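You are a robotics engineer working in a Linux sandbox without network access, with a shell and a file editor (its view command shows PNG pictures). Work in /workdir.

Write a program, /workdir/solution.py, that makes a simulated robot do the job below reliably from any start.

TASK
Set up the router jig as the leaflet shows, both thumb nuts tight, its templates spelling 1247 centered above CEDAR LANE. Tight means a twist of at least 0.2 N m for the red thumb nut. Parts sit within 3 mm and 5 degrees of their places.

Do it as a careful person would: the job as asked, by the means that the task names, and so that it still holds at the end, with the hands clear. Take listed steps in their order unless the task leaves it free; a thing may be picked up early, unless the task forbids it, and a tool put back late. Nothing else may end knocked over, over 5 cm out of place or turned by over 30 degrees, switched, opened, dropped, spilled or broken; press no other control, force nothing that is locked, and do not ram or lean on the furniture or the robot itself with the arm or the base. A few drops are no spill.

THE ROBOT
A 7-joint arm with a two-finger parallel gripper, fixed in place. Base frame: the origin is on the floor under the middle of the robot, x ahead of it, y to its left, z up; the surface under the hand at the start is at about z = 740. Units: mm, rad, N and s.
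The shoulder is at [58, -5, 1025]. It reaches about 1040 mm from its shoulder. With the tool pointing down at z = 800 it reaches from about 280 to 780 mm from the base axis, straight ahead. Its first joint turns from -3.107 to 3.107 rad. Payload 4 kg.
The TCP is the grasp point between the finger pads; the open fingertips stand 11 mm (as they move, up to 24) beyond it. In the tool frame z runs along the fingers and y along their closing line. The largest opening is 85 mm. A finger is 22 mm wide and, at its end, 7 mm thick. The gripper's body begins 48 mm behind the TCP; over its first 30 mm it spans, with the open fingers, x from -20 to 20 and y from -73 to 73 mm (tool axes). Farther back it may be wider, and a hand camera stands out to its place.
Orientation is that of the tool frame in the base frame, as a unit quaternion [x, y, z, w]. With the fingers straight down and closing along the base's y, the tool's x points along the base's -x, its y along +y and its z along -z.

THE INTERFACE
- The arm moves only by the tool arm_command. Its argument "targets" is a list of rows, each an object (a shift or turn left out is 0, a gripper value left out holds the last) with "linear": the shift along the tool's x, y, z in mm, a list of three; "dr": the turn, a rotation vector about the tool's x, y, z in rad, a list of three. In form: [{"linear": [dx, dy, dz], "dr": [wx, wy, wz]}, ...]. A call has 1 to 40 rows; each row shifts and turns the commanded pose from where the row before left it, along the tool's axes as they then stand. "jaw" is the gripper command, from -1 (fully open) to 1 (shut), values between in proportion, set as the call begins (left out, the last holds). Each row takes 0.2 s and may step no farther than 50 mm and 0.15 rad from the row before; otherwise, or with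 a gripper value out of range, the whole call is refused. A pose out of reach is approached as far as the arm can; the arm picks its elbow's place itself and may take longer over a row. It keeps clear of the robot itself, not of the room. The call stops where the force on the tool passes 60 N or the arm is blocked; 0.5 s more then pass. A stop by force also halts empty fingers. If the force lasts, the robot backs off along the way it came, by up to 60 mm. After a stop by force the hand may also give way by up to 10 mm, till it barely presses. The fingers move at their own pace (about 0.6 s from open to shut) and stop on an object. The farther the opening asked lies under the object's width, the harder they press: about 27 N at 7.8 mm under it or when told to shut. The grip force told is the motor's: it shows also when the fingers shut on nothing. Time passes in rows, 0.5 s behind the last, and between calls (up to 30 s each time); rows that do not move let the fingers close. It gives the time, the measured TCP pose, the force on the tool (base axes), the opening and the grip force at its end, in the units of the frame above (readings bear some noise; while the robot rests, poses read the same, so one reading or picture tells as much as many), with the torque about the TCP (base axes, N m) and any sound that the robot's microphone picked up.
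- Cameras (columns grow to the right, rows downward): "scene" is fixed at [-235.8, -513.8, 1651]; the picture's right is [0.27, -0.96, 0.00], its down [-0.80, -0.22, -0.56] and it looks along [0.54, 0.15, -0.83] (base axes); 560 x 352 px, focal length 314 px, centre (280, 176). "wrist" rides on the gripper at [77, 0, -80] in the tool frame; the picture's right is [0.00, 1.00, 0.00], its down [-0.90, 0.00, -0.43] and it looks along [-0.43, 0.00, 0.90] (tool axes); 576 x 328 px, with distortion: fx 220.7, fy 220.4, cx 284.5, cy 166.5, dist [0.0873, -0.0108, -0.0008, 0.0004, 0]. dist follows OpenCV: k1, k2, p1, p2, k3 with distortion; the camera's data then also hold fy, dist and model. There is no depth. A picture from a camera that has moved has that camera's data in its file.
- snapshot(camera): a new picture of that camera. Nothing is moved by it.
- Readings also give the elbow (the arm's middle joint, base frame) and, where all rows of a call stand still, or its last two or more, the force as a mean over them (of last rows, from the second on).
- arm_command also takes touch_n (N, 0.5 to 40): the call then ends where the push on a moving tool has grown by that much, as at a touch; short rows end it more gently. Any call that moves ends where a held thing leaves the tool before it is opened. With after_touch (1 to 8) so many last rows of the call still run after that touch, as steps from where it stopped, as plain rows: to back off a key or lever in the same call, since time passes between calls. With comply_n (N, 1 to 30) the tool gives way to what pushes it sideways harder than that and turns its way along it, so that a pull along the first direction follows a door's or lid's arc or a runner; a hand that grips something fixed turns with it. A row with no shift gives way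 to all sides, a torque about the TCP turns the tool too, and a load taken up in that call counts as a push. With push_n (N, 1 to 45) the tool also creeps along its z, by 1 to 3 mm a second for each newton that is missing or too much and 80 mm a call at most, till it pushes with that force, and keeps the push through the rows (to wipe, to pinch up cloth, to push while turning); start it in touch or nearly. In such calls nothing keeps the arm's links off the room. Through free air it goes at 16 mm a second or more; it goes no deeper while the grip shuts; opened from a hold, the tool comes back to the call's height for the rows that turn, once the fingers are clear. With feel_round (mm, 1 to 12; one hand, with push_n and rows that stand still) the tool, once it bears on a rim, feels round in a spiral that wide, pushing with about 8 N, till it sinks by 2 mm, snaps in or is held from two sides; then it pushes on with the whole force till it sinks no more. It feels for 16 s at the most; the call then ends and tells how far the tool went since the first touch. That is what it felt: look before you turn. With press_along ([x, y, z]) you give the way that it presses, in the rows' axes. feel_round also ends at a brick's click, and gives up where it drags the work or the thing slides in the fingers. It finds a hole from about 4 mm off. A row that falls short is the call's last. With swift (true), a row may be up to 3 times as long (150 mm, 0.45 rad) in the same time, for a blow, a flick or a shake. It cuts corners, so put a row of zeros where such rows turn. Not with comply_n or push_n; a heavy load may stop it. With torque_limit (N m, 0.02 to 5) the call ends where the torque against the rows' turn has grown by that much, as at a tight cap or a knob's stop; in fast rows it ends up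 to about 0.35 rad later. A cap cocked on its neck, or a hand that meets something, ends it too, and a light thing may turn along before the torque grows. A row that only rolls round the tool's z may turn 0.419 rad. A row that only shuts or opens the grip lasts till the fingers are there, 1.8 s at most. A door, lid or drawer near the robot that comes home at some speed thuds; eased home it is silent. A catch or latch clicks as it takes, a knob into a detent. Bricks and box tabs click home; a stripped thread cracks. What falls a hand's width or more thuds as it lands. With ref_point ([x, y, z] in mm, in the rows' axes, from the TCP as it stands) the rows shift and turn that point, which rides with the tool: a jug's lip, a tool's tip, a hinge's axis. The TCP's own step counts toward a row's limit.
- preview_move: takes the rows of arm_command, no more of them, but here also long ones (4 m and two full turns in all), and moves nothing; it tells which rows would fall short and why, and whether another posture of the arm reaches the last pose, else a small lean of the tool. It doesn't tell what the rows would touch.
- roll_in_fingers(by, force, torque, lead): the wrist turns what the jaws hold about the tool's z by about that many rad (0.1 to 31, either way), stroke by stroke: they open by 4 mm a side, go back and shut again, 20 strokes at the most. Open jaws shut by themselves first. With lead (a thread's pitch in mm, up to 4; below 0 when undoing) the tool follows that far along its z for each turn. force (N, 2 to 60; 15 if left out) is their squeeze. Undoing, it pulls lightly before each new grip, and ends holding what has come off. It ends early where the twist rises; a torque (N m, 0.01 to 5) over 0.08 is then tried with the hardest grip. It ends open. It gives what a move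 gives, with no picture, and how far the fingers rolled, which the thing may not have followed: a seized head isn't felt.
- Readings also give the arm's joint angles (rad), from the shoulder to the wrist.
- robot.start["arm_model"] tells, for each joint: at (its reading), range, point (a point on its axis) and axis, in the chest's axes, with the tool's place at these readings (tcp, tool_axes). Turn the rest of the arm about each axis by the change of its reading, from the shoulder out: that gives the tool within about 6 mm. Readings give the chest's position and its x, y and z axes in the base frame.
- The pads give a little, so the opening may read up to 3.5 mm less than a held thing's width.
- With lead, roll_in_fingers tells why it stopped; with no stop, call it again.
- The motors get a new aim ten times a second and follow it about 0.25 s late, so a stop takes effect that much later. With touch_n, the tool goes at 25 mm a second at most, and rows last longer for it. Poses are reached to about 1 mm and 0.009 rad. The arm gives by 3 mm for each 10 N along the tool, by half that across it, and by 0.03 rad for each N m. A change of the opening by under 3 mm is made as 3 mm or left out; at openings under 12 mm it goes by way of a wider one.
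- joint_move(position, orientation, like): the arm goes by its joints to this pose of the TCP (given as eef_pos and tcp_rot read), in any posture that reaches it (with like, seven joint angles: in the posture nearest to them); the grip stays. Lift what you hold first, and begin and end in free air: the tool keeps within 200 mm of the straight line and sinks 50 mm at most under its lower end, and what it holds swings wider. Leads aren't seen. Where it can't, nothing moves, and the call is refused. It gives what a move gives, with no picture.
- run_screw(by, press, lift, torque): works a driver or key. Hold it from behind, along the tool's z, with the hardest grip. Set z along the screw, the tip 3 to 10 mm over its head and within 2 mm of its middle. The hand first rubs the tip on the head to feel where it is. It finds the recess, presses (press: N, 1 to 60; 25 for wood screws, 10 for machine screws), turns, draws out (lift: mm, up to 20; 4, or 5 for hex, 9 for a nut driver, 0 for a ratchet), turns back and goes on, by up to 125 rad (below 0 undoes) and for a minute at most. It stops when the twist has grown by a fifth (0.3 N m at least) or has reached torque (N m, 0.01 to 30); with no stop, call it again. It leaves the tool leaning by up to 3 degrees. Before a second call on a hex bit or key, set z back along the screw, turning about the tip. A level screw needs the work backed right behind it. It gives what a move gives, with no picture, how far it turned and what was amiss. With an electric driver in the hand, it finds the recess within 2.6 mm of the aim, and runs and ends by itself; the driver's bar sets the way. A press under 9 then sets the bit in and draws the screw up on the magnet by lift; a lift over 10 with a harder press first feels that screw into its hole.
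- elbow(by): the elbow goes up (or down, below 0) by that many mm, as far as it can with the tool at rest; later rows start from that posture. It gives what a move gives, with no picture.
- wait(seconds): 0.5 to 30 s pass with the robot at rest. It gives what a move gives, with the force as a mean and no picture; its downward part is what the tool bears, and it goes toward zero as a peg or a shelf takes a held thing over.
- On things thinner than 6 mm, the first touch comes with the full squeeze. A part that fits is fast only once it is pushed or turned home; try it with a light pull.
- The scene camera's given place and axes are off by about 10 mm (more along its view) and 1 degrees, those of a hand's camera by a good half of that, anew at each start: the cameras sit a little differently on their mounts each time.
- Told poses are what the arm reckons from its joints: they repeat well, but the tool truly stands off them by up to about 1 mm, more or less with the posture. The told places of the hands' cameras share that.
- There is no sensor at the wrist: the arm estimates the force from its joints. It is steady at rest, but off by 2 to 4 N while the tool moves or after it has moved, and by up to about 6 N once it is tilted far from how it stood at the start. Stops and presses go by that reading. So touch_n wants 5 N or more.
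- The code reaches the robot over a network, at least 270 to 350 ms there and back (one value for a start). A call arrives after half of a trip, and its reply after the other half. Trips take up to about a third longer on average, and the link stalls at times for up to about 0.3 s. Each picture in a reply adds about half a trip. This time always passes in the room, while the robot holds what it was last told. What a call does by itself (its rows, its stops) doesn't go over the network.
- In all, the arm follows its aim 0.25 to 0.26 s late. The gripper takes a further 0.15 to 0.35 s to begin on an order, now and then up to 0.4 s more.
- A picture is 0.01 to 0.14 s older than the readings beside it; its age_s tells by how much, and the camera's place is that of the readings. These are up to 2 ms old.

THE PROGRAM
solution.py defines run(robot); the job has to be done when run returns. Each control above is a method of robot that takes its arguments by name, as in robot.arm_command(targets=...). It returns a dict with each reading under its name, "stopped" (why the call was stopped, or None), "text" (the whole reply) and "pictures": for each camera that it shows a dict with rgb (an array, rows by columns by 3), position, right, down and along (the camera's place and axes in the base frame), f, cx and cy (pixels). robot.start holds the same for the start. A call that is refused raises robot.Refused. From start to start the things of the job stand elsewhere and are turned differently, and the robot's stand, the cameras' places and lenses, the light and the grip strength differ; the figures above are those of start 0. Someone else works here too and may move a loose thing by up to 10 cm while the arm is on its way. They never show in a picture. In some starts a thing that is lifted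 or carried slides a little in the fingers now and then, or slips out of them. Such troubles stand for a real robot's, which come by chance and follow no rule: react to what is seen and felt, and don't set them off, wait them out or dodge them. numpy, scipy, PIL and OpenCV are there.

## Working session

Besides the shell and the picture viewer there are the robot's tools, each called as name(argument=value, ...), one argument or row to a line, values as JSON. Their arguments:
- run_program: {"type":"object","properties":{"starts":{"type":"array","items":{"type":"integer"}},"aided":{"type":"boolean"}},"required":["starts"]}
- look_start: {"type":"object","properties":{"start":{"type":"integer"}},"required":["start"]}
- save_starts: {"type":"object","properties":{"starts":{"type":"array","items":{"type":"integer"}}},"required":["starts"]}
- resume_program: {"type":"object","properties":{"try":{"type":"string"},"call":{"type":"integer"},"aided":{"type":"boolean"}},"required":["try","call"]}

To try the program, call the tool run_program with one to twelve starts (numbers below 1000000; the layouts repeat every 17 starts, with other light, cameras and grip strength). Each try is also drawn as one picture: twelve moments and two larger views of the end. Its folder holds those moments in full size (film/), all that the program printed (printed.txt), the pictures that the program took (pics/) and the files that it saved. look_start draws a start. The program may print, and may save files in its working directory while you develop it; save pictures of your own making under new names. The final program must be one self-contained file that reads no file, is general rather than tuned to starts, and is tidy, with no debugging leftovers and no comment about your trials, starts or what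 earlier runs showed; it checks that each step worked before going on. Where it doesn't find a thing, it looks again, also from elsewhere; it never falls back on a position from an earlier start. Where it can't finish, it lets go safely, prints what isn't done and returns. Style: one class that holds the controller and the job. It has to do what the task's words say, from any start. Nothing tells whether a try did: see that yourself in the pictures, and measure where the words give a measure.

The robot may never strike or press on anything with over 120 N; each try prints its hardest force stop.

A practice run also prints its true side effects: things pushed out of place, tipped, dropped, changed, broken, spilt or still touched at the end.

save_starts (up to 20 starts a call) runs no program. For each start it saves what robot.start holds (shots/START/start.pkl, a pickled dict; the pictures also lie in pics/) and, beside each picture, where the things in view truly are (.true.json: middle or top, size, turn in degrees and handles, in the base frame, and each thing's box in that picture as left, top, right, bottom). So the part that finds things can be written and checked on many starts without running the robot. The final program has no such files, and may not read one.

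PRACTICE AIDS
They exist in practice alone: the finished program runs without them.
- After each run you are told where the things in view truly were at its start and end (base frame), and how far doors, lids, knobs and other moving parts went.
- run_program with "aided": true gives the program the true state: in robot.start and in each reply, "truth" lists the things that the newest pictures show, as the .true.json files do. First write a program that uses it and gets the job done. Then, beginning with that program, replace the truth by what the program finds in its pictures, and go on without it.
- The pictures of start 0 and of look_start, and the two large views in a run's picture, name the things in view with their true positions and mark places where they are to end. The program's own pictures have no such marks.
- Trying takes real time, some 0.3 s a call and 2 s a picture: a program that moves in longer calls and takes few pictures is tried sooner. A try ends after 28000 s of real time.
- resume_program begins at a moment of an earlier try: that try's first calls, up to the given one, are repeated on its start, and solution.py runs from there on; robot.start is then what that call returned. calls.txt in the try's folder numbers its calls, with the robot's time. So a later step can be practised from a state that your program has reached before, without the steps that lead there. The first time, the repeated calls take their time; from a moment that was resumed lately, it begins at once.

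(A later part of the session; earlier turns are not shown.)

```bash
cd /workdir; cat src/a_head.py src/b_init.py src/z_run.py; wc -l src/*
```

```text
"""Set up the router letter jig: rails, clamp bars, thumb nuts, then 1247 above CEDAR LANE.

Poses are 4 x 4 matrices in mm. A part's frame lies in the middle of its top face, with z up and y
along the line on which it is gripped. The jig's frame lies in the middle of the bed, level with the
tops of its end blocks, with x along the writing and y toward the leaflet.
"""
from contextlib import suppress
from functools import lru_cache
from itertools import product
from types import SimpleNamespace as Record

import cv2
import numpy as np
from scipy.optimize import least_squares
from scipy.spatial.transform import Rotation

# The words, each with its row (1 is nearer the leaflet) and its first column.
WORDS = (("1247", 1, 3), ("CEDAR", -1, 0), ("LANE", -1, 6))

THICK, RAIL_TOP = 10.0, 11.0  # rails, bars and templates are equally thick
POST_X, POST_Y, STUD_TOP, DOWEL_TOP, BOARD_WIDTH = 205.0, 60.0, 33.0, 20.0, 148.0
PIN_Y, PIN_HEIGHT, COLUMNS = 17.0, 7.0, 36.0 * (np.arange(10) - 4.5)
NUT_RADIUS, NUT_HEIGHT, THREAD_PITCH, THREAD_LENGTH = 12.5, 15.0, 1.0, 6.0
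TABLE_Z, JIG_HEIGHT, MAT_HEIGHT, RACK_HEIGHT = 740.0, 38.0, 8.0, 16.0

GRIP_DEPTH = 8.5  # of the fingertips under a part's top
CRUISE = STUD_TOP + 14  # the hand and what it holds travel this high over the jig
HOVER = 40.0  # the hand takes its last look from this far short of a grip
NEAR, FAR = 160.0, 260.0  # heights of the camera for close and for wide views
TOUCH, TIGHT = 6.0, 0.4  # N, N m
SLACK = 2.0  # a part is felt to be seated up to this far over its place
FIRM_DEPTH = 5.0  # a shallower grip only serves to draw a part to a better place
DETOUR = 8.0  # the cost of a grip with which a part can only be set aside
LEANS = (-0.5, 0.95)  # how far the hand can lean just over the bench, camera down and camera up
SPAN = 540.0  # the hand stays this near the middle of the jig: furniture may stand past the mats
WIDE_OPEN = 85.0
LEVEL = (20, 20, 3, .0003, .01, .1)  # how far off the pose of something that lies level may be


def shape(size, tint, faces=((0, 0),), thick=THICK, holes=(), bore=0.0, pegs=(), peg_tint=(-.5, -.5, -.5)):
    """A kind of thing: level faces of that size, with holes, and round pegs (x, y, foot, top, radius, rounding).

    A tint is a mix of R, G, B in which a face or peg stands out from what lies behind it.
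    """
    return Record(size=size, tint=np.reshape(tint, (-1, 3)).astype(float), faces=faces, thick=thick, holes=holes, bore=bore,
                  pegs=np.reshape(pegs, (-1, 6)).astype(float), peg_tint=peg_tint)


SHAPES = {
    "bed": shape((452, 170), (1, 0, -1), thick=JIG_HEIGHT, peg_tint=(-1, 0, 1),
                 pegs=[(x, y, 10, DOWEL_TOP if y else STUD_TOP, 3, 1)
                       for x in (-POST_X, POST_X) for y in (-POST_Y, 0, POST_Y)]),
    "wide rail": shape((440, 43), (-.4, 0, 1), holes=[(-POST_X, 0), (POST_X, 0)], bore=3.5,
                       pegs=[(x, y, 0, PIN_HEIGHT, 2, 2) for x in COLUMNS for y in (-PIN_Y, PIN_Y)]),
    "narrow rail": shape((440, 14), (-.4, 0, 1), holes=[(-POST_X, 0), (POST_X, 0)], bore=3.5,
                         pegs=[(x, 0, 0, PIN_HEIGHT, 2, 2) for x in COLUMNS]),
    "clamp bar": shape((150, 24), [(-1.5, 0, 1.5), (-.25, -.25, -.25), (.15, .15, .15)],
                       holes=[(-POST_Y, 0), (0, 0), (POST_Y, 0)], bore=3.3),
    "thumb nut": shape((2 * NUT_RADIUS,) * 2, (0, 0, 0), faces=(), thick=NUT_HEIGHT, holes=[(0, 0)], bore=3,
                       pegs=[(0, 0, -9.5, 0, NUT_RADIUS, 1), (0, 0, -NUT_HEIGHT, -9.5, 7.5, 0)], peg_tint=(1, -1, 0)),
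    "digit": shape((34, 54), (-1, 0, 1), holes=[(0, -21.5), (0, 21.5)], bore=2.5),
    "letter": shape((34, 54), (1, 0, -1), holes=[(0, -21.5), (0, 21.5)], bore=2.5),
}
RAILS, TEMPLATES = ("wide rail", "narrow rail"), ("digit", "letter")
STOCK = {"wide rail": 1, "narrow rail": 2, "clamp bar": 2, "thumb nut": 2}
RIM, HOLE, PEG = range(3)  # the sorts of edge

# The strokes cut into the templates, as runs of x, y in mm.
GLYPHS = {
    "1": [(3.5, 13, 3.5, -13), (2.5, 12, -3, 6.5)],
    "2": [(-6.5, 10.5, -3, 12, 2, 12, 5.5, 9.5, 6.2, 5, 4, 0, -6.5, -11.7, 6.5, -11.7)],
    "4": [(4.5, 13, 4.5, -13), (-1, 7.5, -7.8, -5.3, -1, -5.5), (5, -5.5, 7.8, -5.5)],
    "5": [(5, 12, -5, 12, -6.2, 0), (-1.5, 2, 2, 1.5, 5.5, -1.5, 6.2, -6, 4, -10.5, -1, -12, -6.3, -10.3)],
    "7": [(-6.5, 12, 6, 12, -3.5, -13)],
    "A": [(-9.2, -13, 0, 12.5, 9.2, -13), (-1.2, -6.2, 1.2, -6.2)],
    "C": [(-.7, 11.7, -3, 10.5, -6, 6, -7, 0, -6, -6, -3, -10.5, -.7, -11.7), (4.2, 11.5, 6.5, 10.3),
          (4.2, -11.5, 6.5, -10.3)],
    "D": [(-8.7, 13, -8.7, -13), (-3, 12, 2, 11.5, 6.5, 8, 8.8, 2, 8.8, -2, 6.5, -8, 2, -11.5, -3, -12)],
    "E": [(-6.2, 13, -6.2, -13), (-.5, 12, 6, 12), (-.5, 0, 5, 0), (-.5, -12, 6, -12)],
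    "L": [(-6.2, 13, -6.2, -11.7, 6.5, -11.7)],
    "M": [(-9.5, -13, -9.5, 13), (-8, 12, -2.3, -6.5), (2.3, -6.5, 8, 12), (9.5, 13, 9.5, -13)],
    "N": [(-7.5, 13, -7.5, -13), (-1.9, 5.5, 6.5, -12), (7.5, 13, 7.5, -13)],
    "R": [(-7, 13, -7, -13), (-1.2, 12, 2, 11.5, 5.3, 8.5, 5.8, 4, 3.5, -.5, -1.2, -2), (0, -2, 6.5, -13)],
}


class Failed(Exception):
    """A step that did not work."""


# ---------------------------------------------------------------------------------------- geometry

def frame(position=(0, 0, 0), turn=(0, 0, 0)):
    """A pose from a position and a rotation vector or matrix."""
    pose = np.eye(4)
    turn = np.array(turn, float)
    pose[:3, :3] = turn if turn.ndim == 2 else cv2.Rodrigues(turn)[0]
    pose[:3, 3] = position
    return pose


def flat(x=0.0, y=0.0, z=0.0, yaw=0.0):
    return frame((x, y, z), (0, 0, yaw))


def inverse(pose):
    return frame(-pose[:3, 3] @ pose[:3, :3], pose[:3, :3].T)


def carry(pose, points):
    return np.asarray(points, float) @ pose[:3, :3].T + pose[:3, 3]


def turn_of(pose):
    return Rotation.from_matrix(pose[:3, :3]).as_rotvec()


def nudged(pose, shift=(0, 0, 0), turn=(0, 0, 0)):
    """The pose shifted along, and turned in place about, the base's axes."""
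    return frame(pose[:3, 3] + shift, frame(turn=turn)[:3, :3] @ pose[:3, :3])


def yaw_of(pose):
    return np.arctan2(pose[1, 0], pose[0, 0])


def tilt_of(pose):
    return np.arccos(np.clip(pose[2, 2], -1, 1))


def gap(pose, other):
    return norm(pose[:3, 3] - other[:3, 3])


def wrap(angle):
    return (angle + np.pi) % (2 * np.pi) - np.pi


def norm(vectors):
    return np.linalg.norm(vectors, axis=-1)


def squared_up(axes):
    """The rotation nearest to three rounded axes."""
    u, _, vt = np.linalg.svd(np.array(axes, float).T)
    return u @ vt


def grid(xs, ys, z=0.0):
    x, y = np.meshgrid(xs, ys)
    return np.stack([x, y, np.full_like(x, z, dtype=float)], -1)


def ring(centre, radius, count):
    """Points on a level circle, and their outward normals."""
    angles = np.arange(count) * 2 * np.pi / count
    normals = np.stack([np.cos(angles), np.sin(angles), 0 * angles], -1)
    return np.array([*centre, 0.0]) + radius * normals, normals


def between(start, end, pace=20.0):
    """Poses on the straight way to the end, a row apart."""
    shift, turn = end[:3, 3] - start[:3, 3], turn_of(end @ inverse(start))
    count = int(max(norm(shift) / pace, norm(turn) / 0.14)) + 1
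    return [nudged(start, part * shift, part * turn) for part in np.arange(1, count + 1) / count]


def route(*corners):
    """Rows from corner to corner, with a row of rest at each; legs too short to matter are left out."""
    rows = []
    for corner in corners[1:]:
        start = rows[-1] if rows else corners[0]
        if gap(start, corner) > 2:
            rows += between(start, corner) + [corner]
    return rows


def skin(box, spacing):
    """Points on the faces of a box that is given by two corners."""
    axes = [np.linspace(low, high, int((high - low) / spacing) + 2) for low, high in zip(*box)]
    points = np.stack(np.meshgrid(*axes), -1).reshape(-1, 3)
    return points[np.any((points == box[0]) | (points == box[1]), 1)]


# ------------------------------------------------------------------------------------------ shapes

def face_edges(kind):
    """The level edges of a thing, clear of its corners: rows of point, outward normal and sort."""
    form, rows = SHAPES[kind], []
    for middle in form.faces:
        for axis, side in product((0, 1), (-1, 1)):
            reach, normal = form.size[1 - axis] / 2 - 3, side * np.eye(3)[axis]
            places = np.linspace(-reach, reach, int(4 * reach ** 0.6))
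            if kind == "bed" and axis == 1:  # between the end blocks lies the narrower work board
                rows += [[x, side * BOARD_WIDTH / 2, 0, *normal, RIM] for x in np.linspace(-178, 178, 90)]
                places = np.add.outer((-POST_X, POST_X), np.linspace(-16, 16, 20)).ravel()
            rows += [[*((*middle, 0) + normal * form.size[axis] / 2 + place * np.eye(3)[1 - axis]), *normal, RIM]
                     for place in places]
    for middle in form.holes:
        rows += [[*point, *-normal, HOLE] for point, normal in zip(*ring(middle, form.bore, 16))]
    return np.array(rows)


def peg_outline(peg, eye):
    """The outline of a round peg as seen from the eye: rows of point, outward normal and sort."""
    x, y, foot, top, radius, rounding = peg
    points, normals = ring((x, y), radius, int(4 + 4 * radius))
    facing, rows = np.sum((eye - points) * normals, 1), []
    for z, up, bevel in ((top, 1, rounding), (foot, -1, 0)):
        outward = normals * abs(eye[2] - z) + np.outer(np.abs(facing), (0, 0, up))
        outward /= norm(outward)[:, None]
        rim = points + (0, 0, z) + bevel * (outward - normals - (0, 0, up))
        rows += list(np.c_[rim, outward, np.full(len(rim), PEG)][(facing > 0) != ((eye[2] - z) * up > 0)])
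    away = np.array([x - eye[0], y - eye[1]])
    if norm(away) > 2 * radius:
        for side, z in product((-1, 1), np.linspace(foot, top - rounding, 5)[1:-1]):
            angle = np.arctan2(away[1], away[0]) + side * np.arccos(-radius / norm(away))
            rows.append([x + radius * np.cos(angle), y + radius * np.sin(angle), z, np.cos(angle), np.sin(angle), 0, PEG])
    return np.reshape(rows, (-1, 7))


def edges_in_view(kind, eye):
    """The edges of a thing that show well from the eye: rows of point, outward normal and sort."""
    def steep(edges, slant):
        return edges[norm(edges[:, :3] - eye) < slant * eye[2]]

    pegs = SHAPES[kind].pegs
    outlines = [peg_outline(peg, eye) for peg in pegs]
    if kind != "thumb nut":
        edges = steep(np.vstack([EDGES[kind], *outlines]), 1.7)
        if kind == "clamp bar":  # its walls look like its top, so the foot of a wall in view stands in for the rim
            edges[(edges[:, 6] == RIM) & (np.sum((eye - edges[:, :3]) * edges[:, 3:6], 1) > 0), 2] = -THICK
        return edges
    rows = [steep(EDGES[kind], 3), steep(EDGES[kind] - NUT_HEIGHT * np.eye(7)[2], -3)]
    for outline, (_, _, foot, top, radius, _) in zip(outlines, pegs[::-1]):  # knob and collar hide each other
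        rays = outline[:, :3] + np.arange(-30, 30)[:, None, None] * (outline[:, :3] - eye) / norm(eye)
        hidden = (norm(rays[..., :2]) < radius + 1) & (rays[..., 2] > foot - 0.5) & (rays[..., 2] < top + 0.5)
        rows.append(outline[~hidden.any(0)])
    return np.vstack(rows)


def solid_boxes(kind):
    """Boxes, as two corners each, that hold a thing's body and then its pegs."""
    form = SHAPES[kind]
    x, y = np.divide(form.size, 2)
    return np.array([((-x, -y, -form.thick), (x, y, 0))]
                    + [((x - r, y - r, min(foot, 0)), (x + r, y + r, top)) for x, y, foot, top, r, _ in form.pegs])


def holes_of(part):
    return carry(part.pose, [(*hole, 0) for hole in SHAPES[part.kind].holes])


def corners_of(part):
    return carry(part.pose, list(product(*BOXES[part.kind][0].T)))


def levelled(kind, pose):
    """The pose without any slope of under 3 mm across the part, and along which of x and y that leaves it level."""
    if kind == "thumb nut":
        pose = pose @ flat(yaw=np.arctan2(-pose[2, 1], -pose[2, 0]))
    level = (np.abs(pose[2, :2]) * SHAPES[kind].size < 3) & (abs(pose[2, 2]) > 0.8)
    x, y = pose[2, :2] * level * np.sign(pose[2, 2])
    return pose @ frame(turn=(-y, x, 0)), level


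def between_pads(grip, kind, share=1.0):
    """A part's pose in the tool frame, brought by that share to where the two pads centre and square it."""
    side = grip[:3, np.abs(grip[1, :2]).argmax()]
    turn = np.cross(side, (0, np.sign(side[1]), 0))
    if kind == "thumb nut":
        turn = grip[1, 2] * np.cross((0, 1, 0), grip[:3, 2])
    return nudged(grip, (0, -share * grip[1, 3], 0), share * turn)


def uprighted(grip):
    """A part's pose in the tool frame, turned as far as it would be left tipped when the hand sets it down."""
    lean = np.arctan2(grip[0, 2], -grip[2, 2])
    return nudged(grip, turn=(0, lean - np.clip(lean, *LEANS), 0))


def glyph_face(strokes):
    """A template's face, 1 where it is solid, at 2 pixels a mm over x -14 .. 14 and y -25 .. 25."""
    face = np.full((408, 232), 255, np.uint8)
    for stroke in strokes:
        run = np.round(np.reshape(stroke, (-1, 2)) * 8 + (115.5, 203.5)).astype(np.int32)
        cv2.polylines(face, [run], False, 0, 28)
    face[:97] = face[311:] = 255
    for row in (32, 376):
        cv2.circle(face, (116, row), 20, 0, -1)
    return cv2.GaussianBlur(face.astype(np.float32) / 255, (0, 0), 5)[4::4, 4::4]


def fingertip(opening):
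    """How far the fingertips stand beyond the TCP."""
    return float(np.interp(opening, (0, 20, 30, 42, 55, 64, 75, 85), (24, 24, 23.5, 22.3, 20, 18, 14.8, 11)))


def hand_boxes(opening):
    """Boxes in the tool frame, as two corners each, that hold the two fingers, then their links and the palm."""
    half, tip = opening / 2, fingertip(opening)
    boxes = [((-11.3, side * (half - .3), tip - 40), (11.3, side * (half + 7.3), tip + .3)) for side in (-1, 1)]
    for side in (-1, 1):
        boxes += [((-14, side * (half + 6), tip - 45), (14, side * (half + 16), tip - 20)),
                  ((-20, side * (half + 2), -70), (20, side * (half / 2 + 58), tip - 38))]
    return np.sort(np.array(boxes + [((-20, -45, -80), (20, 45, -48))], float), axis=1)


@lru_cache(maxsize=None)
def hand_points(opening):
    """Points on the hand, its camera and the wrist, in the tool frame."""
    boxes = hand_boxes(opening)
    behind = np.array([((40, -48, -115), (102, 48, -68)), ((-48, -48, -300), (48, 48, -80))], float)
    return np.vstack([skin(box, spacing) for some, spacing in ((boxes[:2], 3), (boxes[2:], 9), (behind, 25))
                      for box in some])


def like_turns(kind):
    """The turns about z that leave a part looking the same."""
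    return (0.0,) if kind in TEMPLATES else ANY_TURN if kind == "thumb nut" else (0.0, np.pi)


def tipped_grips(part):
    """The ways to grip a part that has tipped over, so as to turn it upright; the best first."""
    width, ways = SHAPES[part.kind].size[1], []
    middle, up = carry(part.pose, (0, 0, -THICK / 2)), part.pose[:3, 2]
    floor = middle[2] - THICK / 2 * abs(up[2]) - SHAPES[part.kind].size[0] / 2 * norm(up[:2])
    for turn, lean in product(ANY_TURN + np.arctan2(up[1], up[0]), np.linspace(*LEANS, 15)):
        tool = flat(*middle, turn) @ FINGERS_DOWN @ frame(turn=(0, lean, 0)) @ frame((0, 0, 3 - fingertip(width)))
        lowest = middle[2] - 3 * np.cos(lean) - 11.3 * np.sin(abs(lean))
        hold = inverse(part.pose) @ nudged(tool, (0, 0, max(0.0, floor + 1.2 - lowest)))
        left = norm(turn_of(hold @ uprighted(inverse(hold))))
        if abs(hold[2, 1]) < 0.2:
            ways.append(Record(hold=hold, width=width, opening=width + 10, depth=GRIP_DEPTH, aside=True,
                               cost=20 * left + 4 * abs(lean)))
    return sorted(ways, key=lambda way: way.cost)


def grip_on(part, choice):
    """A choice of grip worked out: the tool's pose on the part, as deep as what the part lies on allows."""
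    form = SHAPES[part.kind]
    width = form.size[not choice.across]
    opening = round(width * np.cos(choice.roll) + THICK * np.sin(abs(choice.roll))) + 2 * choice.play
    axes = flat(z=-THICK / 2, yaw=choice.turn) @ frame((choice.shift, 0, 0), (choice.roll, 0, 0))
    hand = FINGERS_DOWN @ frame(turn=(0, choice.lean, 0)) @ frame((0, 0, -fingertip(width)))
    tips = np.array([carry(axes @ hand, list(product((-11.3, 11.3), (side * width / 2, side * (opening / 2 + 7.3)),
                                                     [fingertip(width)]))) for side in (-1, 1)])
    under = np.clip(tips, *BOXES[part.kind][0]) * (1, 1, 0) - (0, 0, form.thick)
    depth = -tips[:, ::2, 2].min(1).max()
    lift = max(depth - GRIP_DEPTH, 1.2 + ((under - tips) @ part.pose[2, :3]).max())
    return Record(hold=axes @ flat(z=lift) @ hand, width=width, opening=opening, depth=depth - lift,
                  aside=choice.across or depth - lift < FIRM_DEPTH,
                  cost=choice.cost + DETOUR * (depth - lift < FIRM_DEPTH))


def grip_choices(kind):
    """The ways to grip a part, the plainest first.

    The hand turns about the part's z, leans about its closing line, rolls about its own x, shifts along
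    the part, and opens by some play on either side. A template may also be gripped across, to set it aside.
    """
    turns = ANY_TURN[::3] if kind in TEMPLATES else like_turns(kind)
    shifts = (0, 3, -3, 6, -6, 9, -9) if kind in TEMPLATES else (0, 12, -12, 24, -24) if kind == "clamp bar" else (0,)
    rolls = (0, .04, -.04, .08, -.08) if kind in TEMPLATES else np.arange(-6, 7) * 0.05
    choices = [Record(turn=turn, lean=lean, roll=roll, shift=shift, play=play,
                      across=kind in TEMPLATES and abs(np.sin(turn)) > 0.5)
               for turn, lean, roll, shift, play in product(turns, (0, .2, -.2, .35, .5, .65), rolls, shifts, (4, 2))]
    for choice in choices:
        choice.cost = (8 * abs(choice.lean) + 15 * abs(choice.roll) + 0.2 * abs(choice.shift) + 0.7 * (4 - choice.play)
                       + DETOUR * choice.across)
    return sorted(choices, key=lambda choice: choice.cost)


HALF_TURN, ANY_TURN = flat(yaw=np.pi), np.arange(12) * np.pi / 6
ROLLS = [frame(turn=(roll, 0, 0)) for roll in (0, -.15, .15, -.3, .3)]
GRIPS = {kind: grip_choices(kind) for kind in SHAPES}
EDGES = {kind: face_edges(kind) for kind in SHAPES}
BOXES = {kind: solid_boxes(kind) for kind in SHAPES}
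FACES = {sign: glyph_face(strokes) for sign, strokes in GLYPHS.items()}
FACE_POINTS = grid(np.arange(-28, 29) / 2, np.arange(-50, 51) / 2)
FINGERS_DOWN = frame(turn=(np.pi, 0, 0))  # the tool, with the camera on the side of +x


class RouterJigJob:
    """Looks, moves and does the job."""

    def __init__(self, robot):
        self.robot = robot
        self.troubles = (Failed, robot.Refused)
        self.state = robot.start
        self.arm = robot.start["arm_model"]
        self.chest = np.array(robot.start["chest position"])
        self.aim = self.tool()  # the commanded pose, from which the next rows start
        wrist = robot.start["pictures"]["wrist"]
        camera = frame(wrist["position"], squared_up([wrist[k] for k in ("right", "down", "along")]))
        self.mount = inverse(frame(self.state["eef_pos"], squared_up(self.arm["tool_axes"]))) @ camera
        self.mount_error = np.eye(4)  # from where the hand camera is told to be to where it is
        self.calibrated = False
        self.balance = np.ones(3, np.float32)  # the gains of red, green and blue
        self.table = TABLE_Z
        self.jig, self.jig_in_doubt = None, False
        self.loose, self.placed = [], []
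        self.vacated, self.blocked = [], []  # where parts have lain, and where the fingers got no hold
        self.doubted = None  # the part that a last look has not found
        self.held = None  # the part in the fingers; its grip is its pose in the tool frame



def run(robot):
    RouterJigJob(robot).work()
  383 src/a_head.py
   23 src/b_init.py
  363 src/c_vision.py
  267 src/d_move.py
  349 src/e_job.py
    4 src/z_run.py
 1389 total
```

```bash
cd /workdir; cat src/c_vision.py
```

```text
    # ------------------------------------------------------------------------------------ pictures

    def view_of(self, picture, opening=None):
        """A picture with its lens and pose; one from the hand also knows the tool's pose and opening."""
        told = frame(picture["position"], squared_up([picture[k] for k in ("right", "down", "along")]))
        lens = (picture["f"], picture.get("fy", picture["f"]), picture["cx"], picture["cy"])
        image = cv2.GaussianBlur(np.minimum(np.asarray(picture["rgb"], np.float32) * self.balance, 255), (0, 0), 0.5)
        tool = None if opening is None else told @ inverse(self.mount)
        return Record(image=image, lens=lens, dist=picture.get("dist", np.zeros(5)), told=told, tool=tool,
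                      opening=opening, stray=np.eye(4))

    def set_balance(self, view):
        """Take the commonest colour in a view, that of the bench, as grey from now on."""
        pixels = cv2.blur(view.image, (5, 5))[::4, ::4].reshape(-1, 3)
        hues = np.log(pixels[(pixels.min(1) > 20) & (pixels.max(1) < 245)])
        hues -= hues.mean(1, keepdims=True)
        cast = np.zeros(3)
        for scale in np.geomspace(0.2, 0.04, 12):
            cast = np.average(hues, 0, np.exp(-0.5 * (norm(hues - cast) / scale) ** 2))
        balance = self.balance * np.exp(-cast)
        balance = np.float32(balance / balance.min())
        view.image, self.balance = np.minimum(view.image * balance / self.balance, 255), balance
        return view

    def eye(self, view):
        return view.told if view.tool is None else view.told @ self.mount_error @ view.stray

    def project(self, view, points, eye=None):
        local = carry(inverse(self.eye(view) if eye is None else eye), points)
        x, y = np.moveaxis(np.clip(local[..., :2] / np.maximum(local[..., 2:], 1e-3), -1.6, 1.6), -1, 0)
        k1, k2, p1, p2, k3 = view.dist
        fx, fy, cx, cy = view.lens
        r = x * x + y * y
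        gain = 1 + r * (k1 + r * (k2 + r * k3))
        return np.stack([fx * (x * gain + 2 * p1 * x * y + p2 * (r + 2 * x * x)) + cx,
                         fy * (y * gain + p1 * (r + 2 * y * y) + 2 * p2 * x * y) + cy], -1)

    def in_sight(self, view, points):
        """Which points lie in the picture and are not hidden by the hand."""
        pixels = self.project(view, points)
        seen = np.all((pixels > 2) & (pixels < np.array(view.image.shape[1::-1]) - 3), -1)
        if view.tool is not None:
            eye = (self.mount @ self.mount_error)[:3, 3]
            rays = (carry(inverse(view.tool), points) - eye + 1e-9).astype(np.float32)
            slack = 0.0 if self.calibrated else 8.0
            for low, high in hand_boxes(view.opening):
                a, b = (low - slack - eye) / rays, (high + slack - eye) / rays
                enter, leave = np.minimum(a, b).max(-1), np.maximum(a, b).min(-1)
                seen &= (enter > leave) | (enter > 1) | (leave < 0)
        return seen

    @staticmethod
    def sample(view, pixels):
        where = pixels.astype(np.float32).reshape(-1, pixels.shape[-2], 2)
        colours = cv2.remap(view.image, where, None, cv2.INTER_CUBIC, borderMode=cv2.BORDER_REPLICATE)
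        return np.maximum(colours, 0).reshape(*pixels.shape[:-1], 3)

    def colours(self, view, points):
        """The colours that the view shows at a grid of points, and which of them are in sight."""
        return self.sample(view, self.project(view, points)), self.in_sight(view, points)

    # ------------------------------------------------------------------------------- fitting edges

    def match_edges(self, kind, pose, view, reach):
        """Find a thing's edges within reach pixels of where the pose puts them.

        Gives each edge's offset in pixels, how far to trust it, and how a small twist of the thing or of
        the camera would move it.
        """
        def pixel(local):
            return self.project(view, carry(pose, local))

        form, to_eye = SHAPES[kind], inverse(self.eye(view)) @ pose
        edges = edges_in_view(kind, inverse(to_eye)[:3, 3])
        for margin in (-1.5, 1.5):
            edges = edges[self.in_sight(view, carry(pose, edges[:, :3] + margin * edges[:, 3:6]))]
        if not len(edges):
            return np.zeros((0, 15))
        points, normals, sort = edges[:, :3], edges[:, 3:6], edges[:, 6]
        centres = pixel(points)
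        slopes = np.stack([pixel(points + 0.01 * axis) - centres for axis in np.eye(3)], -1) / 0.01
        along = np.einsum("nij,nj->ni", slopes, np.cross((0, 0, 1.0), normals))
        along /= np.maximum(norm(along), 1e-9)[:, None]
        across = along[:, ::-1] * (1, -1)
        across *= np.sign(np.einsum("ni,nij,nj->n", across, slopes, normals))[:, None]
        gains = np.einsum("ni,nij->nj", across, slopes)

        # Where the wall below a rim shows, the top stands out by being brighter; a sliver of wall blurs the edge.
        wall = np.where((sort == RIM) & (points[:, 2] == 0), -gains[:, 2] * form.thick, 0)
        tint = np.select([(sort == PEG)[:, None, None], ((sort == HOLE) | (wall > 3))[:, None, None]],
                         [np.array(form.peg_tint), 0.5], form.tint)
        steps = np.arange(-reach - 1, reach + 1.01, 0.25)
        line = centres[:, None] + across[:, None] * steps[:, None]
        width = np.where(sort == RIM, 1.2, 0.4)[:, None, None] * along[:, None]
        profile = sum(self.sample(view, line + k * width) for k in (-1, 0, 1)) / 3
        fall = np.einsum("nsc,nkc->nsk", profile[:, :-4] - profile[:, 4:], tint).max(-1)
        steps = steps[2:-2]
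        peaks = (fall[:, 1:-1] >= fall[:, :-2]) & (fall[:, 1:-1] > fall[:, 2:])
        merit = np.where(peaks, fall[:, 1:-1], 0) * np.exp(-0.5 * (steps[1:-1] / reach) ** 2)
        best, each = merit.argmax(1) + 1, np.arange(len(points))
        before, top, after = (fall[each, best + k] for k in (-1, 0, 1))
        offset = steps[best] + 0.125 * (before - after) / np.minimum(before - 2 * top + after, -1e-6)
        strength = np.where(merit.max(1) > 1.0, top, 0.0)
        trust = strength ** 2 / (strength ** 2 + 36) * np.select([sort == HOLE, wall > 3, wall > 0.4], [20, 2, .2], 5)
        seen_gains = gains @ to_eye[:3, :3].T
        return np.c_[np.where(strength > 0, offset, 9.0), trust, sort, gains, np.cross(points, gains),
                     -seen_gains, -np.cross(carry(to_eye, points), seen_gains)]

    def fit(self, kind, pose, views, reaches=(5, 3, 2, 1.5), spread=(20, 20, 5, .3, .3, .5)):
        """Fit a thing to its edges in the views; spread is how far each of its six freedoms may be off.

        Each sort of edge may also seem swollen or shrunk. Gives the pose, the share of each sort of edge
        that agrees with it, as a score the share of the outline in the worst view, and the last linear system.
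        """
        start, stiffness = pose, 1 / np.square([*spread, .3, .3, .3])
        for reach in reaches:
            matches = [self.match_edges(kind, pose, view, reach) for view in views]
            found = np.vstack(matches)
            if len(found) < 12:
                return Record(pose=pose, shares=np.zeros(3), score=0.0, sure=False, match=0.0)
            offset, trust, sorts = found[:, 0], found[:, 1], found[:, 2:3] == (RIM, HOLE, PEG)
            slopes = np.c_[found[:, 3:9], sorts]
            gone = inverse(start) @ pose
            gone, step = np.r_[gone[:3, 3], turn_of(gone), 0, 0, 0], np.zeros(9)
            for scale in np.geomspace(reach, max(0.35, reach / 6), 6):
                weight = trust / (1 + ((offset - slopes @ step) / scale) ** 2) ** 2
                system = (slopes.T * weight) @ slopes + np.diag(stiffness)
                step = np.linalg.solve(system, (slopes.T * weight) @ offset - stiffness * gone)
            pose = pose @ frame(step[:3], step[3:6])
        rest = offset - slopes @ step
        agree, outline = np.abs(rest) < 0.7, sorts[:, RIM if SHAPES[kind].faces else PEG]
        sources = np.repeat(np.arange(len(views)), [len(match) for match in matches])
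        scores = [agree[some].mean() for some in (outline & (sources == k) for k in range(len(views))) if some.sum() > 9]
        shares, score = agree @ sorts.astype(float) / np.maximum(sorts.sum(0), 1), min(scores, default=0.0)
        return Record(pose=pose, shares=shares, score=score, sure=score > 0.45 or shares[HOLE] > 0.75,
                      match=np.mean(np.exp(-2 * rest ** 2)), rest=rest, weight=weight, slopes=slopes,
                      camera_slopes=found[:, 9:], system=system, sources=sources)

    def fit_nut(self, middle, views):
        """Fit a nut that stands, leans, or lies on its rim or on its head."""
        lies = [(0, 0), (np.pi, 0), *product((np.pi / 4, np.pi / 2), np.arange(8) * np.pi / 4)]
        fits = [self.fit("thumb nut", flat(*middle, yaw) @ frame(turn=(0, tilt, 0)) @ flat(z=THICK / 2), views,
                         (10, 6, 4, 3, 2, 1.5), (20, 20, 10, .2, .2, .01)) for tilt, yaw in lies]
        return max(fits, key=lambda fitted: fitted.match + 0.05 * fitted.pose[2, 2])

    def measure(self, kind, pose, views):
        """Fit a part that lies by itself; it is taken to lie level unless a slope fits clearly better."""
        reaches, even, margin = (8, 6, 4, 3, 2, 1.5), flat(*pose[:3, 3], yaw_of(pose)), 0.05
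        if kind == "thumb nut":
            rough = self.fit_nut(carry(pose, (0, 0, -THICK / 2)), views)
            margin += 0.15 * (pose[2, 3] > self.jig[2, 3] + STUD_TOP)  # a stud in its hole is misleading
        else:
            starts = [(pose, .2)] + [(even @ roll, .0003) for roll in ROLLS]
            rough = max((self.fit(kind, start, views, reaches, (20, 20, 10, free, .2, .3)) for start, free in starts),
                        key=lambda fitted: fitted.match)
        pose, level = levelled(kind, rough.pose)
        sloped = self.fit(kind, pose, views, (2, 1.5), (5, 5, 5, *np.where(level[::-1], .0003, .1), .1))
        even = self.fit(kind, even, views, reaches, (20, 20, 10, .0003, .0003, .3))
        return sloped if sloped.match > even.match + margin else even

    # ------------------------------------------------------------------------------- finding parts

    def plan_view(self, view, height, pixel=1.0):
        """The level plane at that height as the view shows it: its points, colours and what is in sight."""
        eye = self.eye(view)
        above = eye[2, 3] - height
        middle = eye[:2, 3] + eye[:2, 2] * 0.5 * above
        span = np.arange(-1.25 * above, 1.25 * above, pixel)
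        points = grid(middle[0] + span, middle[1] + span, height)
        seen = self.in_sight(view, points[::3, ::3]).astype(np.uint8)
        seen = cv2.erode(np.kron(seen, np.ones((3, 3), np.uint8))[:len(span), :len(span)], np.ones((5, 5)))
        return Record(points=points, image=self.sample(view, self.project(view, points)), seen=seen > 0)

    @staticmethod
    def dark_spots(plan, radius, least=0.15):
        """Round dark spots of about that radius: their places, and the colours around them."""
        smooth = cv2.GaussianBlur(plan.image, (0, 0), 0.8)
        bright = smooth.max(-1) + 6
        shifts = np.round(ring((0, 0), radius + 1.7, 8)[0][:, :2]).astype(int)
        around = np.sort([np.roll(bright, shift, (0, 1)) for shift in shifts], 0)[1]
        depth = np.where(plan.seen, 1 - cv2.GaussianBlur(bright, (0, 0), radius / 2.5) / around, 0)
        rows, columns = np.nonzero((depth > least) & (depth == cv2.dilate(depth, np.ones((7, 7)))))
        size = len(bright)
        colours = np.median([smooth[(rows + r) % size, (columns + c) % size] for r, c in shifts], 0)
        return plan.points[rows, columns], colours.reshape(-1, 3)

    @staticmethod
    def hole_pairs(spots, kind, slack):
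        """The level poses that put a part's two end holes on two of the spots."""
        first, last = np.array(SHAPES[kind].holes, float)[[0, -1]]
        gaps = norm(spots[:, None] - spots[None])
        own = np.arctan2(*(last - first)[::-1])
        return [flat(*(spots[i] + spots[j]) / 2, np.arctan2(*(spots[j] - spots[i])[1::-1]) - own)
                for i, j in np.argwhere(np.triu(np.abs(gaps - norm(last - first)) < slack))]

    def read_glyph(self, kind, pose, view):
        """The sign on a template: how well it matches, the sign, and the template's upright pose."""
        colours, seen = self.colours(view, carry(pose, FACE_POINTS))
        if seen.mean() < 0.7:
            return 0.0, None, pose
        bright = colours.max(-1)
        face = (bright / (cv2.blur(cv2.dilate(bright, np.ones((13, 13))), (13, 13)) + 1))[seen]
        face = (face - face.mean()) / (face.std() + 1e-6)
        readings = [(float(np.mean(face * (model[seen] - model[seen].mean())) / model[seen].std()), sign, pose @ turn)
                    for sign in GLYPHS if sign.isdigit() == (kind == "digit")
                    for model, turn in ((FACES[sign], np.eye(4)), (FACES[sign][::-1, ::-1], HALF_TURN))]
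        return max(readings, key=lambda reading: reading[0])

    def find_templates(self, view, plan):
        spots, colours = self.dark_spots(plan, SHAPES["digit"].bore)
        warmth = (colours[:, 0] - colours[:, 2]) / (colours.max(1) + 1)
        found = []
        for kind, which in (("digit", warmth < -0.15), ("letter", warmth > 0.3)):
            guesses = [self.read_glyph(kind, pose, view) for pose in self.hole_pairs(spots[which], kind, 8)]
            for (match, _, guess), tilt in product(sorted(guesses, key=lambda guess: -guess[0]), (0, .35, -.35)):
                if match > 0.3 + abs(tilt) / 2 and all(norm(guess[:2, 3] - other.pose[:2, 3]) > 25 for other in found):
                    fitted = self.fit(kind, guess @ frame(turn=(0, tilt, 0)), [view], (4, 4, 3, 2, 1.5), (20, 20, 12, .3, .3, .5))
                    match, sign, pose = self.read_glyph(kind, fitted.pose, view)
                    if match > 0.75 and fitted.score > 0.4:
                        found.append(Record(kind=kind, sign=sign, pose=pose, score=match, view=view))
        return found

    def find_strips(self, kinds, views, plans):
        """The rails or clamp bars in the views, found by their end holes and tried by their edges."""
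        def grey(colours):
            return np.ptp(colours, axis=-1) < 0.25 * (colours.max(-1) + 10)

        form, spots = SHAPES[kinds[0]], []
        for view, plan in zip(views, plans):
            places, colours = self.dark_spots(plan, form.bore, 0.3)
            spots += [Record(place=place, view=view, off=norm(place - self.eye(view)[:3, 3]))
                      for place in places[grey(colours)]]
        spots = [spot for spot in spots if not any(
            other.off < spot.off and other.view is not spot.view and norm(other.place - spot.place) < 6 for other in spots)]
        found, reach = [], form.holes[-1][0]
        for guess in self.hole_pairs(np.reshape([spot.place for spot in spots], (-1, 3)), kinds[0], reach / 6):
            line = carry(guess, grid(np.linspace(-reach, reach, 40), [0.0]))
            ends = [min(spots, key=lambda spot: norm(spot.place - end)).view for end in line[0, [0, -1]]]
            ends = ends[:1] if ends[0] is ends[1] else ends
            if np.mean(np.concatenate([grey(colours[seen]) for colours, seen in
                                       (self.colours(view, line) for view in ends)])) < 0.8:
                continue
            for kind in kinds:
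                fitted = self.fit(kind, guess, ends, (5, 4, 3, 2, 1.5), (20, 20, 20, .1, .15, .5))
                if kind == "clamp bar" and fitted.shares[HOLE] > 0.6:
                    fitted = self.measure(kind, fitted.pose, ends)
                if np.all(np.r_[fitted.score, fitted.shares[HOLE:]] >= ((.5, .65, .4) if kind in RAILS else (.7, .85, 0))):
                    found.append(Record(kind=kind, sign=None, pose=fitted.pose, score=fitted.shares.sum()))
        return found

    def find_nuts(self, view, plan):
        red, green, blue = np.moveaxis(plan.image, -1, 0)
        mask = np.uint8((red > 1.1 * green + 20) & (np.abs(green - blue) < 0.2 * (red - green)) & plan.seen)
        _, _, boxes, middles = cv2.connectedComponentsWithStats(cv2.morphologyEx(mask, cv2.MORPH_OPEN, np.ones((5, 5))))
        found = []
        for box, middle in zip(boxes[1:], middles[1:]):
            if 250 < box[4] < 1500:
                fitted = self.fit_nut(plan.points[0, 0] + (*middle, 0), [view])
                if fitted.score > 0.6:
                    found.append(Record(kind="thumb nut", sign=None, pose=fitted.pose, score=fitted.match))
        return found

    def find_parts(self, views, levels):
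        """The parts in the views whose tops lie near one of the levels, the best find for each."""
        found, kept = [], []
        for level in levels:
            plans = [self.plan_view(view, level) for view in views]
            if self.count(self.placed, RAILS) < 3:
                found += self.find_strips(RAILS, views, plans)
            for view, plan in zip(views, plans):
                found += self.find_templates(view, plan) + self.find_nuts(view, plan)
                found += self.find_strips(("clamp bar",), [view], [plan])
        for part in sorted(found, key=lambda part: -part.score):
            if self.table + 5 < part.pose[2, 3] < self.table + 90 and not any(self.alike(part, other) for other in kept):
                kept.append(Record(kind=part.kind, sign=part.sign, pose=levelled(part.kind, part.pose)[0]))
        return kept

    @staticmethod
    def alike(part, other):
        """Whether two finds may be of one thing."""
        kin = part.kind == other.kind or {part.kind, other.kind} in (set(RAILS), set(TEMPLATES))
        offset = carry(inverse(other.pose), part.pose[:3, 3])
        return kin and np.all(np.abs(offset) < (*np.divide(SHAPES[other.kind].size, 2) + 2, 30))

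    @staticmethod
    def count(parts, kinds):
        return sum(part.kind in kinds for part in parts)

    def find_bed(self, view):
        """The bed's rough pose and how well it matches: a broad board of light wood on a green base."""
        span = np.arange(-1000, 1000, 5.0)
        colours, seen = self.colours(view, grid(span, span, TABLE_Z + JIG_HEIGHT))
        red, green, blue = np.moveaxis(colours * seen[..., None], -1, 0)
        wood = np.clip((red - blue) / np.median(view.image) - 0.2, 0, 0.3) / 0.3 * (green > 0.55 * red)
        base = np.clip((green - red) / (green + red + 10) - 0.04, 0, 0.06) / 0.06
        near = np.hypot(*np.meshgrid(span, span)) < 850
        best = (-1.0, None)
        for yaw in np.radians(np.arange(0, 180, 3)):
            x, y = np.abs(np.moveaxis(carry(flat(yaw=-yaw), grid(span[148:253], span[148:253])), -1, 0))[:2]
            board, beside = (x < 222) & (y < 70), (x < 240) & (y < 105) & ((x > 228) | (y > 80))
            board, beside = (np.float32(mask / mask.sum()) for mask in (board, beside))
            match = (cv2.filter2D(wood, -1, board - beside) + cv2.filter2D(base, -1, beside)) * near
            row, column = np.unravel_index(match.argmax(), match.shape)
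            if match[row, column] > best[0]:
                best = (match[row, column], flat(span[column], span[row], TABLE_Z + JIG_HEIGHT, yaw))
        match, pose = best
        return match, pose if pose[:2, 1] @ pose[:2, 3] > 0 else pose @ HALF_TURN

    # --------------------------------------------------------------------- calibrating the camera

    def calibrate(self, views):
        """Find how the hand camera truly sits, from templates that are seen from several sides."""
        groups = []
        for view in views:
            for part in self.find_templates(view, self.plan_view(view, self.table + MAT_HEIGHT + THICK)):
                group = next((g for g in groups if g[0].sign == part.sign and gap(g[0].pose, part.pose) < 55), None)
                groups.append([part]) if group is None else group.append(part)
        groups = [group for group in groups if len(group) > 2]
        if len(groups) < 4:
            raise Failed("too few templates are in sight to calibrate the camera")
        in_camera = [[(part.view.told, carry(inverse(self.eye(part.view)), holes_of(part))) for part in group]
                     for group in groups]

        def scatter(error):
            mount_error = frame(error[:3], error[3:] / 200)
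            places = [np.array([carry(told @ mount_error, holes) for told, holes in finds]) for finds in in_camera]
            return np.concatenate([(place - np.median(place, 0)).ravel() for place in places] + [error / 30])

        error = least_squares(scatter, np.zeros(6), loss="soft_l1").x
        firsts = [inverse(self.eye(group[0].view)) @ group[0].pose for group in groups]
        self.mount_error, self.calibrated = frame(error[:3], error[3:] / 200), True
        marks = [Record(kind=group[0].kind, pose=self.eye(group[0].view) @ first,
                        views=[part.view for part in group]) for group, first in zip(groups, firsts)]
        self.refine_mount(marks, (6, 4, 3), (3, 2), (2, 1.5))
        self.table = np.median([mark.pose[2, 3] for mark in marks]) - MAT_HEIGHT - THICK
        return marks

    def refine_mount(self, marks, *rounds):
        """Fit the camera's mount and the marks' poses to all their edges at once.

        Each view may also stray a little by itself, as the arm never stands just where it reckons.
        """
        views = list({id(view): view for mark in marks for view in mark.views}.values())
        stiffness = 1 / np.square([10, 10, 10, .05, .05, .05] + [.2, .2, .2, .0006, .0006, .0006] * len(views))
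        for reaches in rounds:
            strays = np.ravel([np.zeros(6)] + [np.r_[view.stray[:3, 3], turn_of(view.stray)] for view in views])
            system, pull = np.diag(stiffness), -stiffness * strays
            fits = [self.fit(mark.kind, mark.pose, mark.views, reaches) for mark in marks]
            for mark, fitted in zip(marks, fits):
                mark.pose = fitted.pose
                if fitted.score > 0.3:
                    shares = np.array([[True] + [view is other for other in views] for view in mark.views])
                    slopes = (shares[fitted.sources, :, None] * fitted.camera_slopes[:, None]).reshape(-1, len(pull))
                    shared = (slopes.T * fitted.weight) @ fitted.slopes
                    system += (slopes.T * fitted.weight) @ slopes - shared @ np.linalg.solve(fitted.system, shared.T)
                    pull += (slopes.T * fitted.weight) @ fitted.rest
            steps = [frame(step[:3], step[3:]) for step in np.linalg.solve(system, pull).reshape(-1, 6)]
            self.mount_error = self.mount_error @ steps[0]
            for view, step in zip(views, steps[1:]):
                view.stray = view.stray @ step
        if np.median([fitted.shares[HOLE] for fitted in fits]) < 0.75:
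            raise Failed("the views do not agree on how the camera sits")
```

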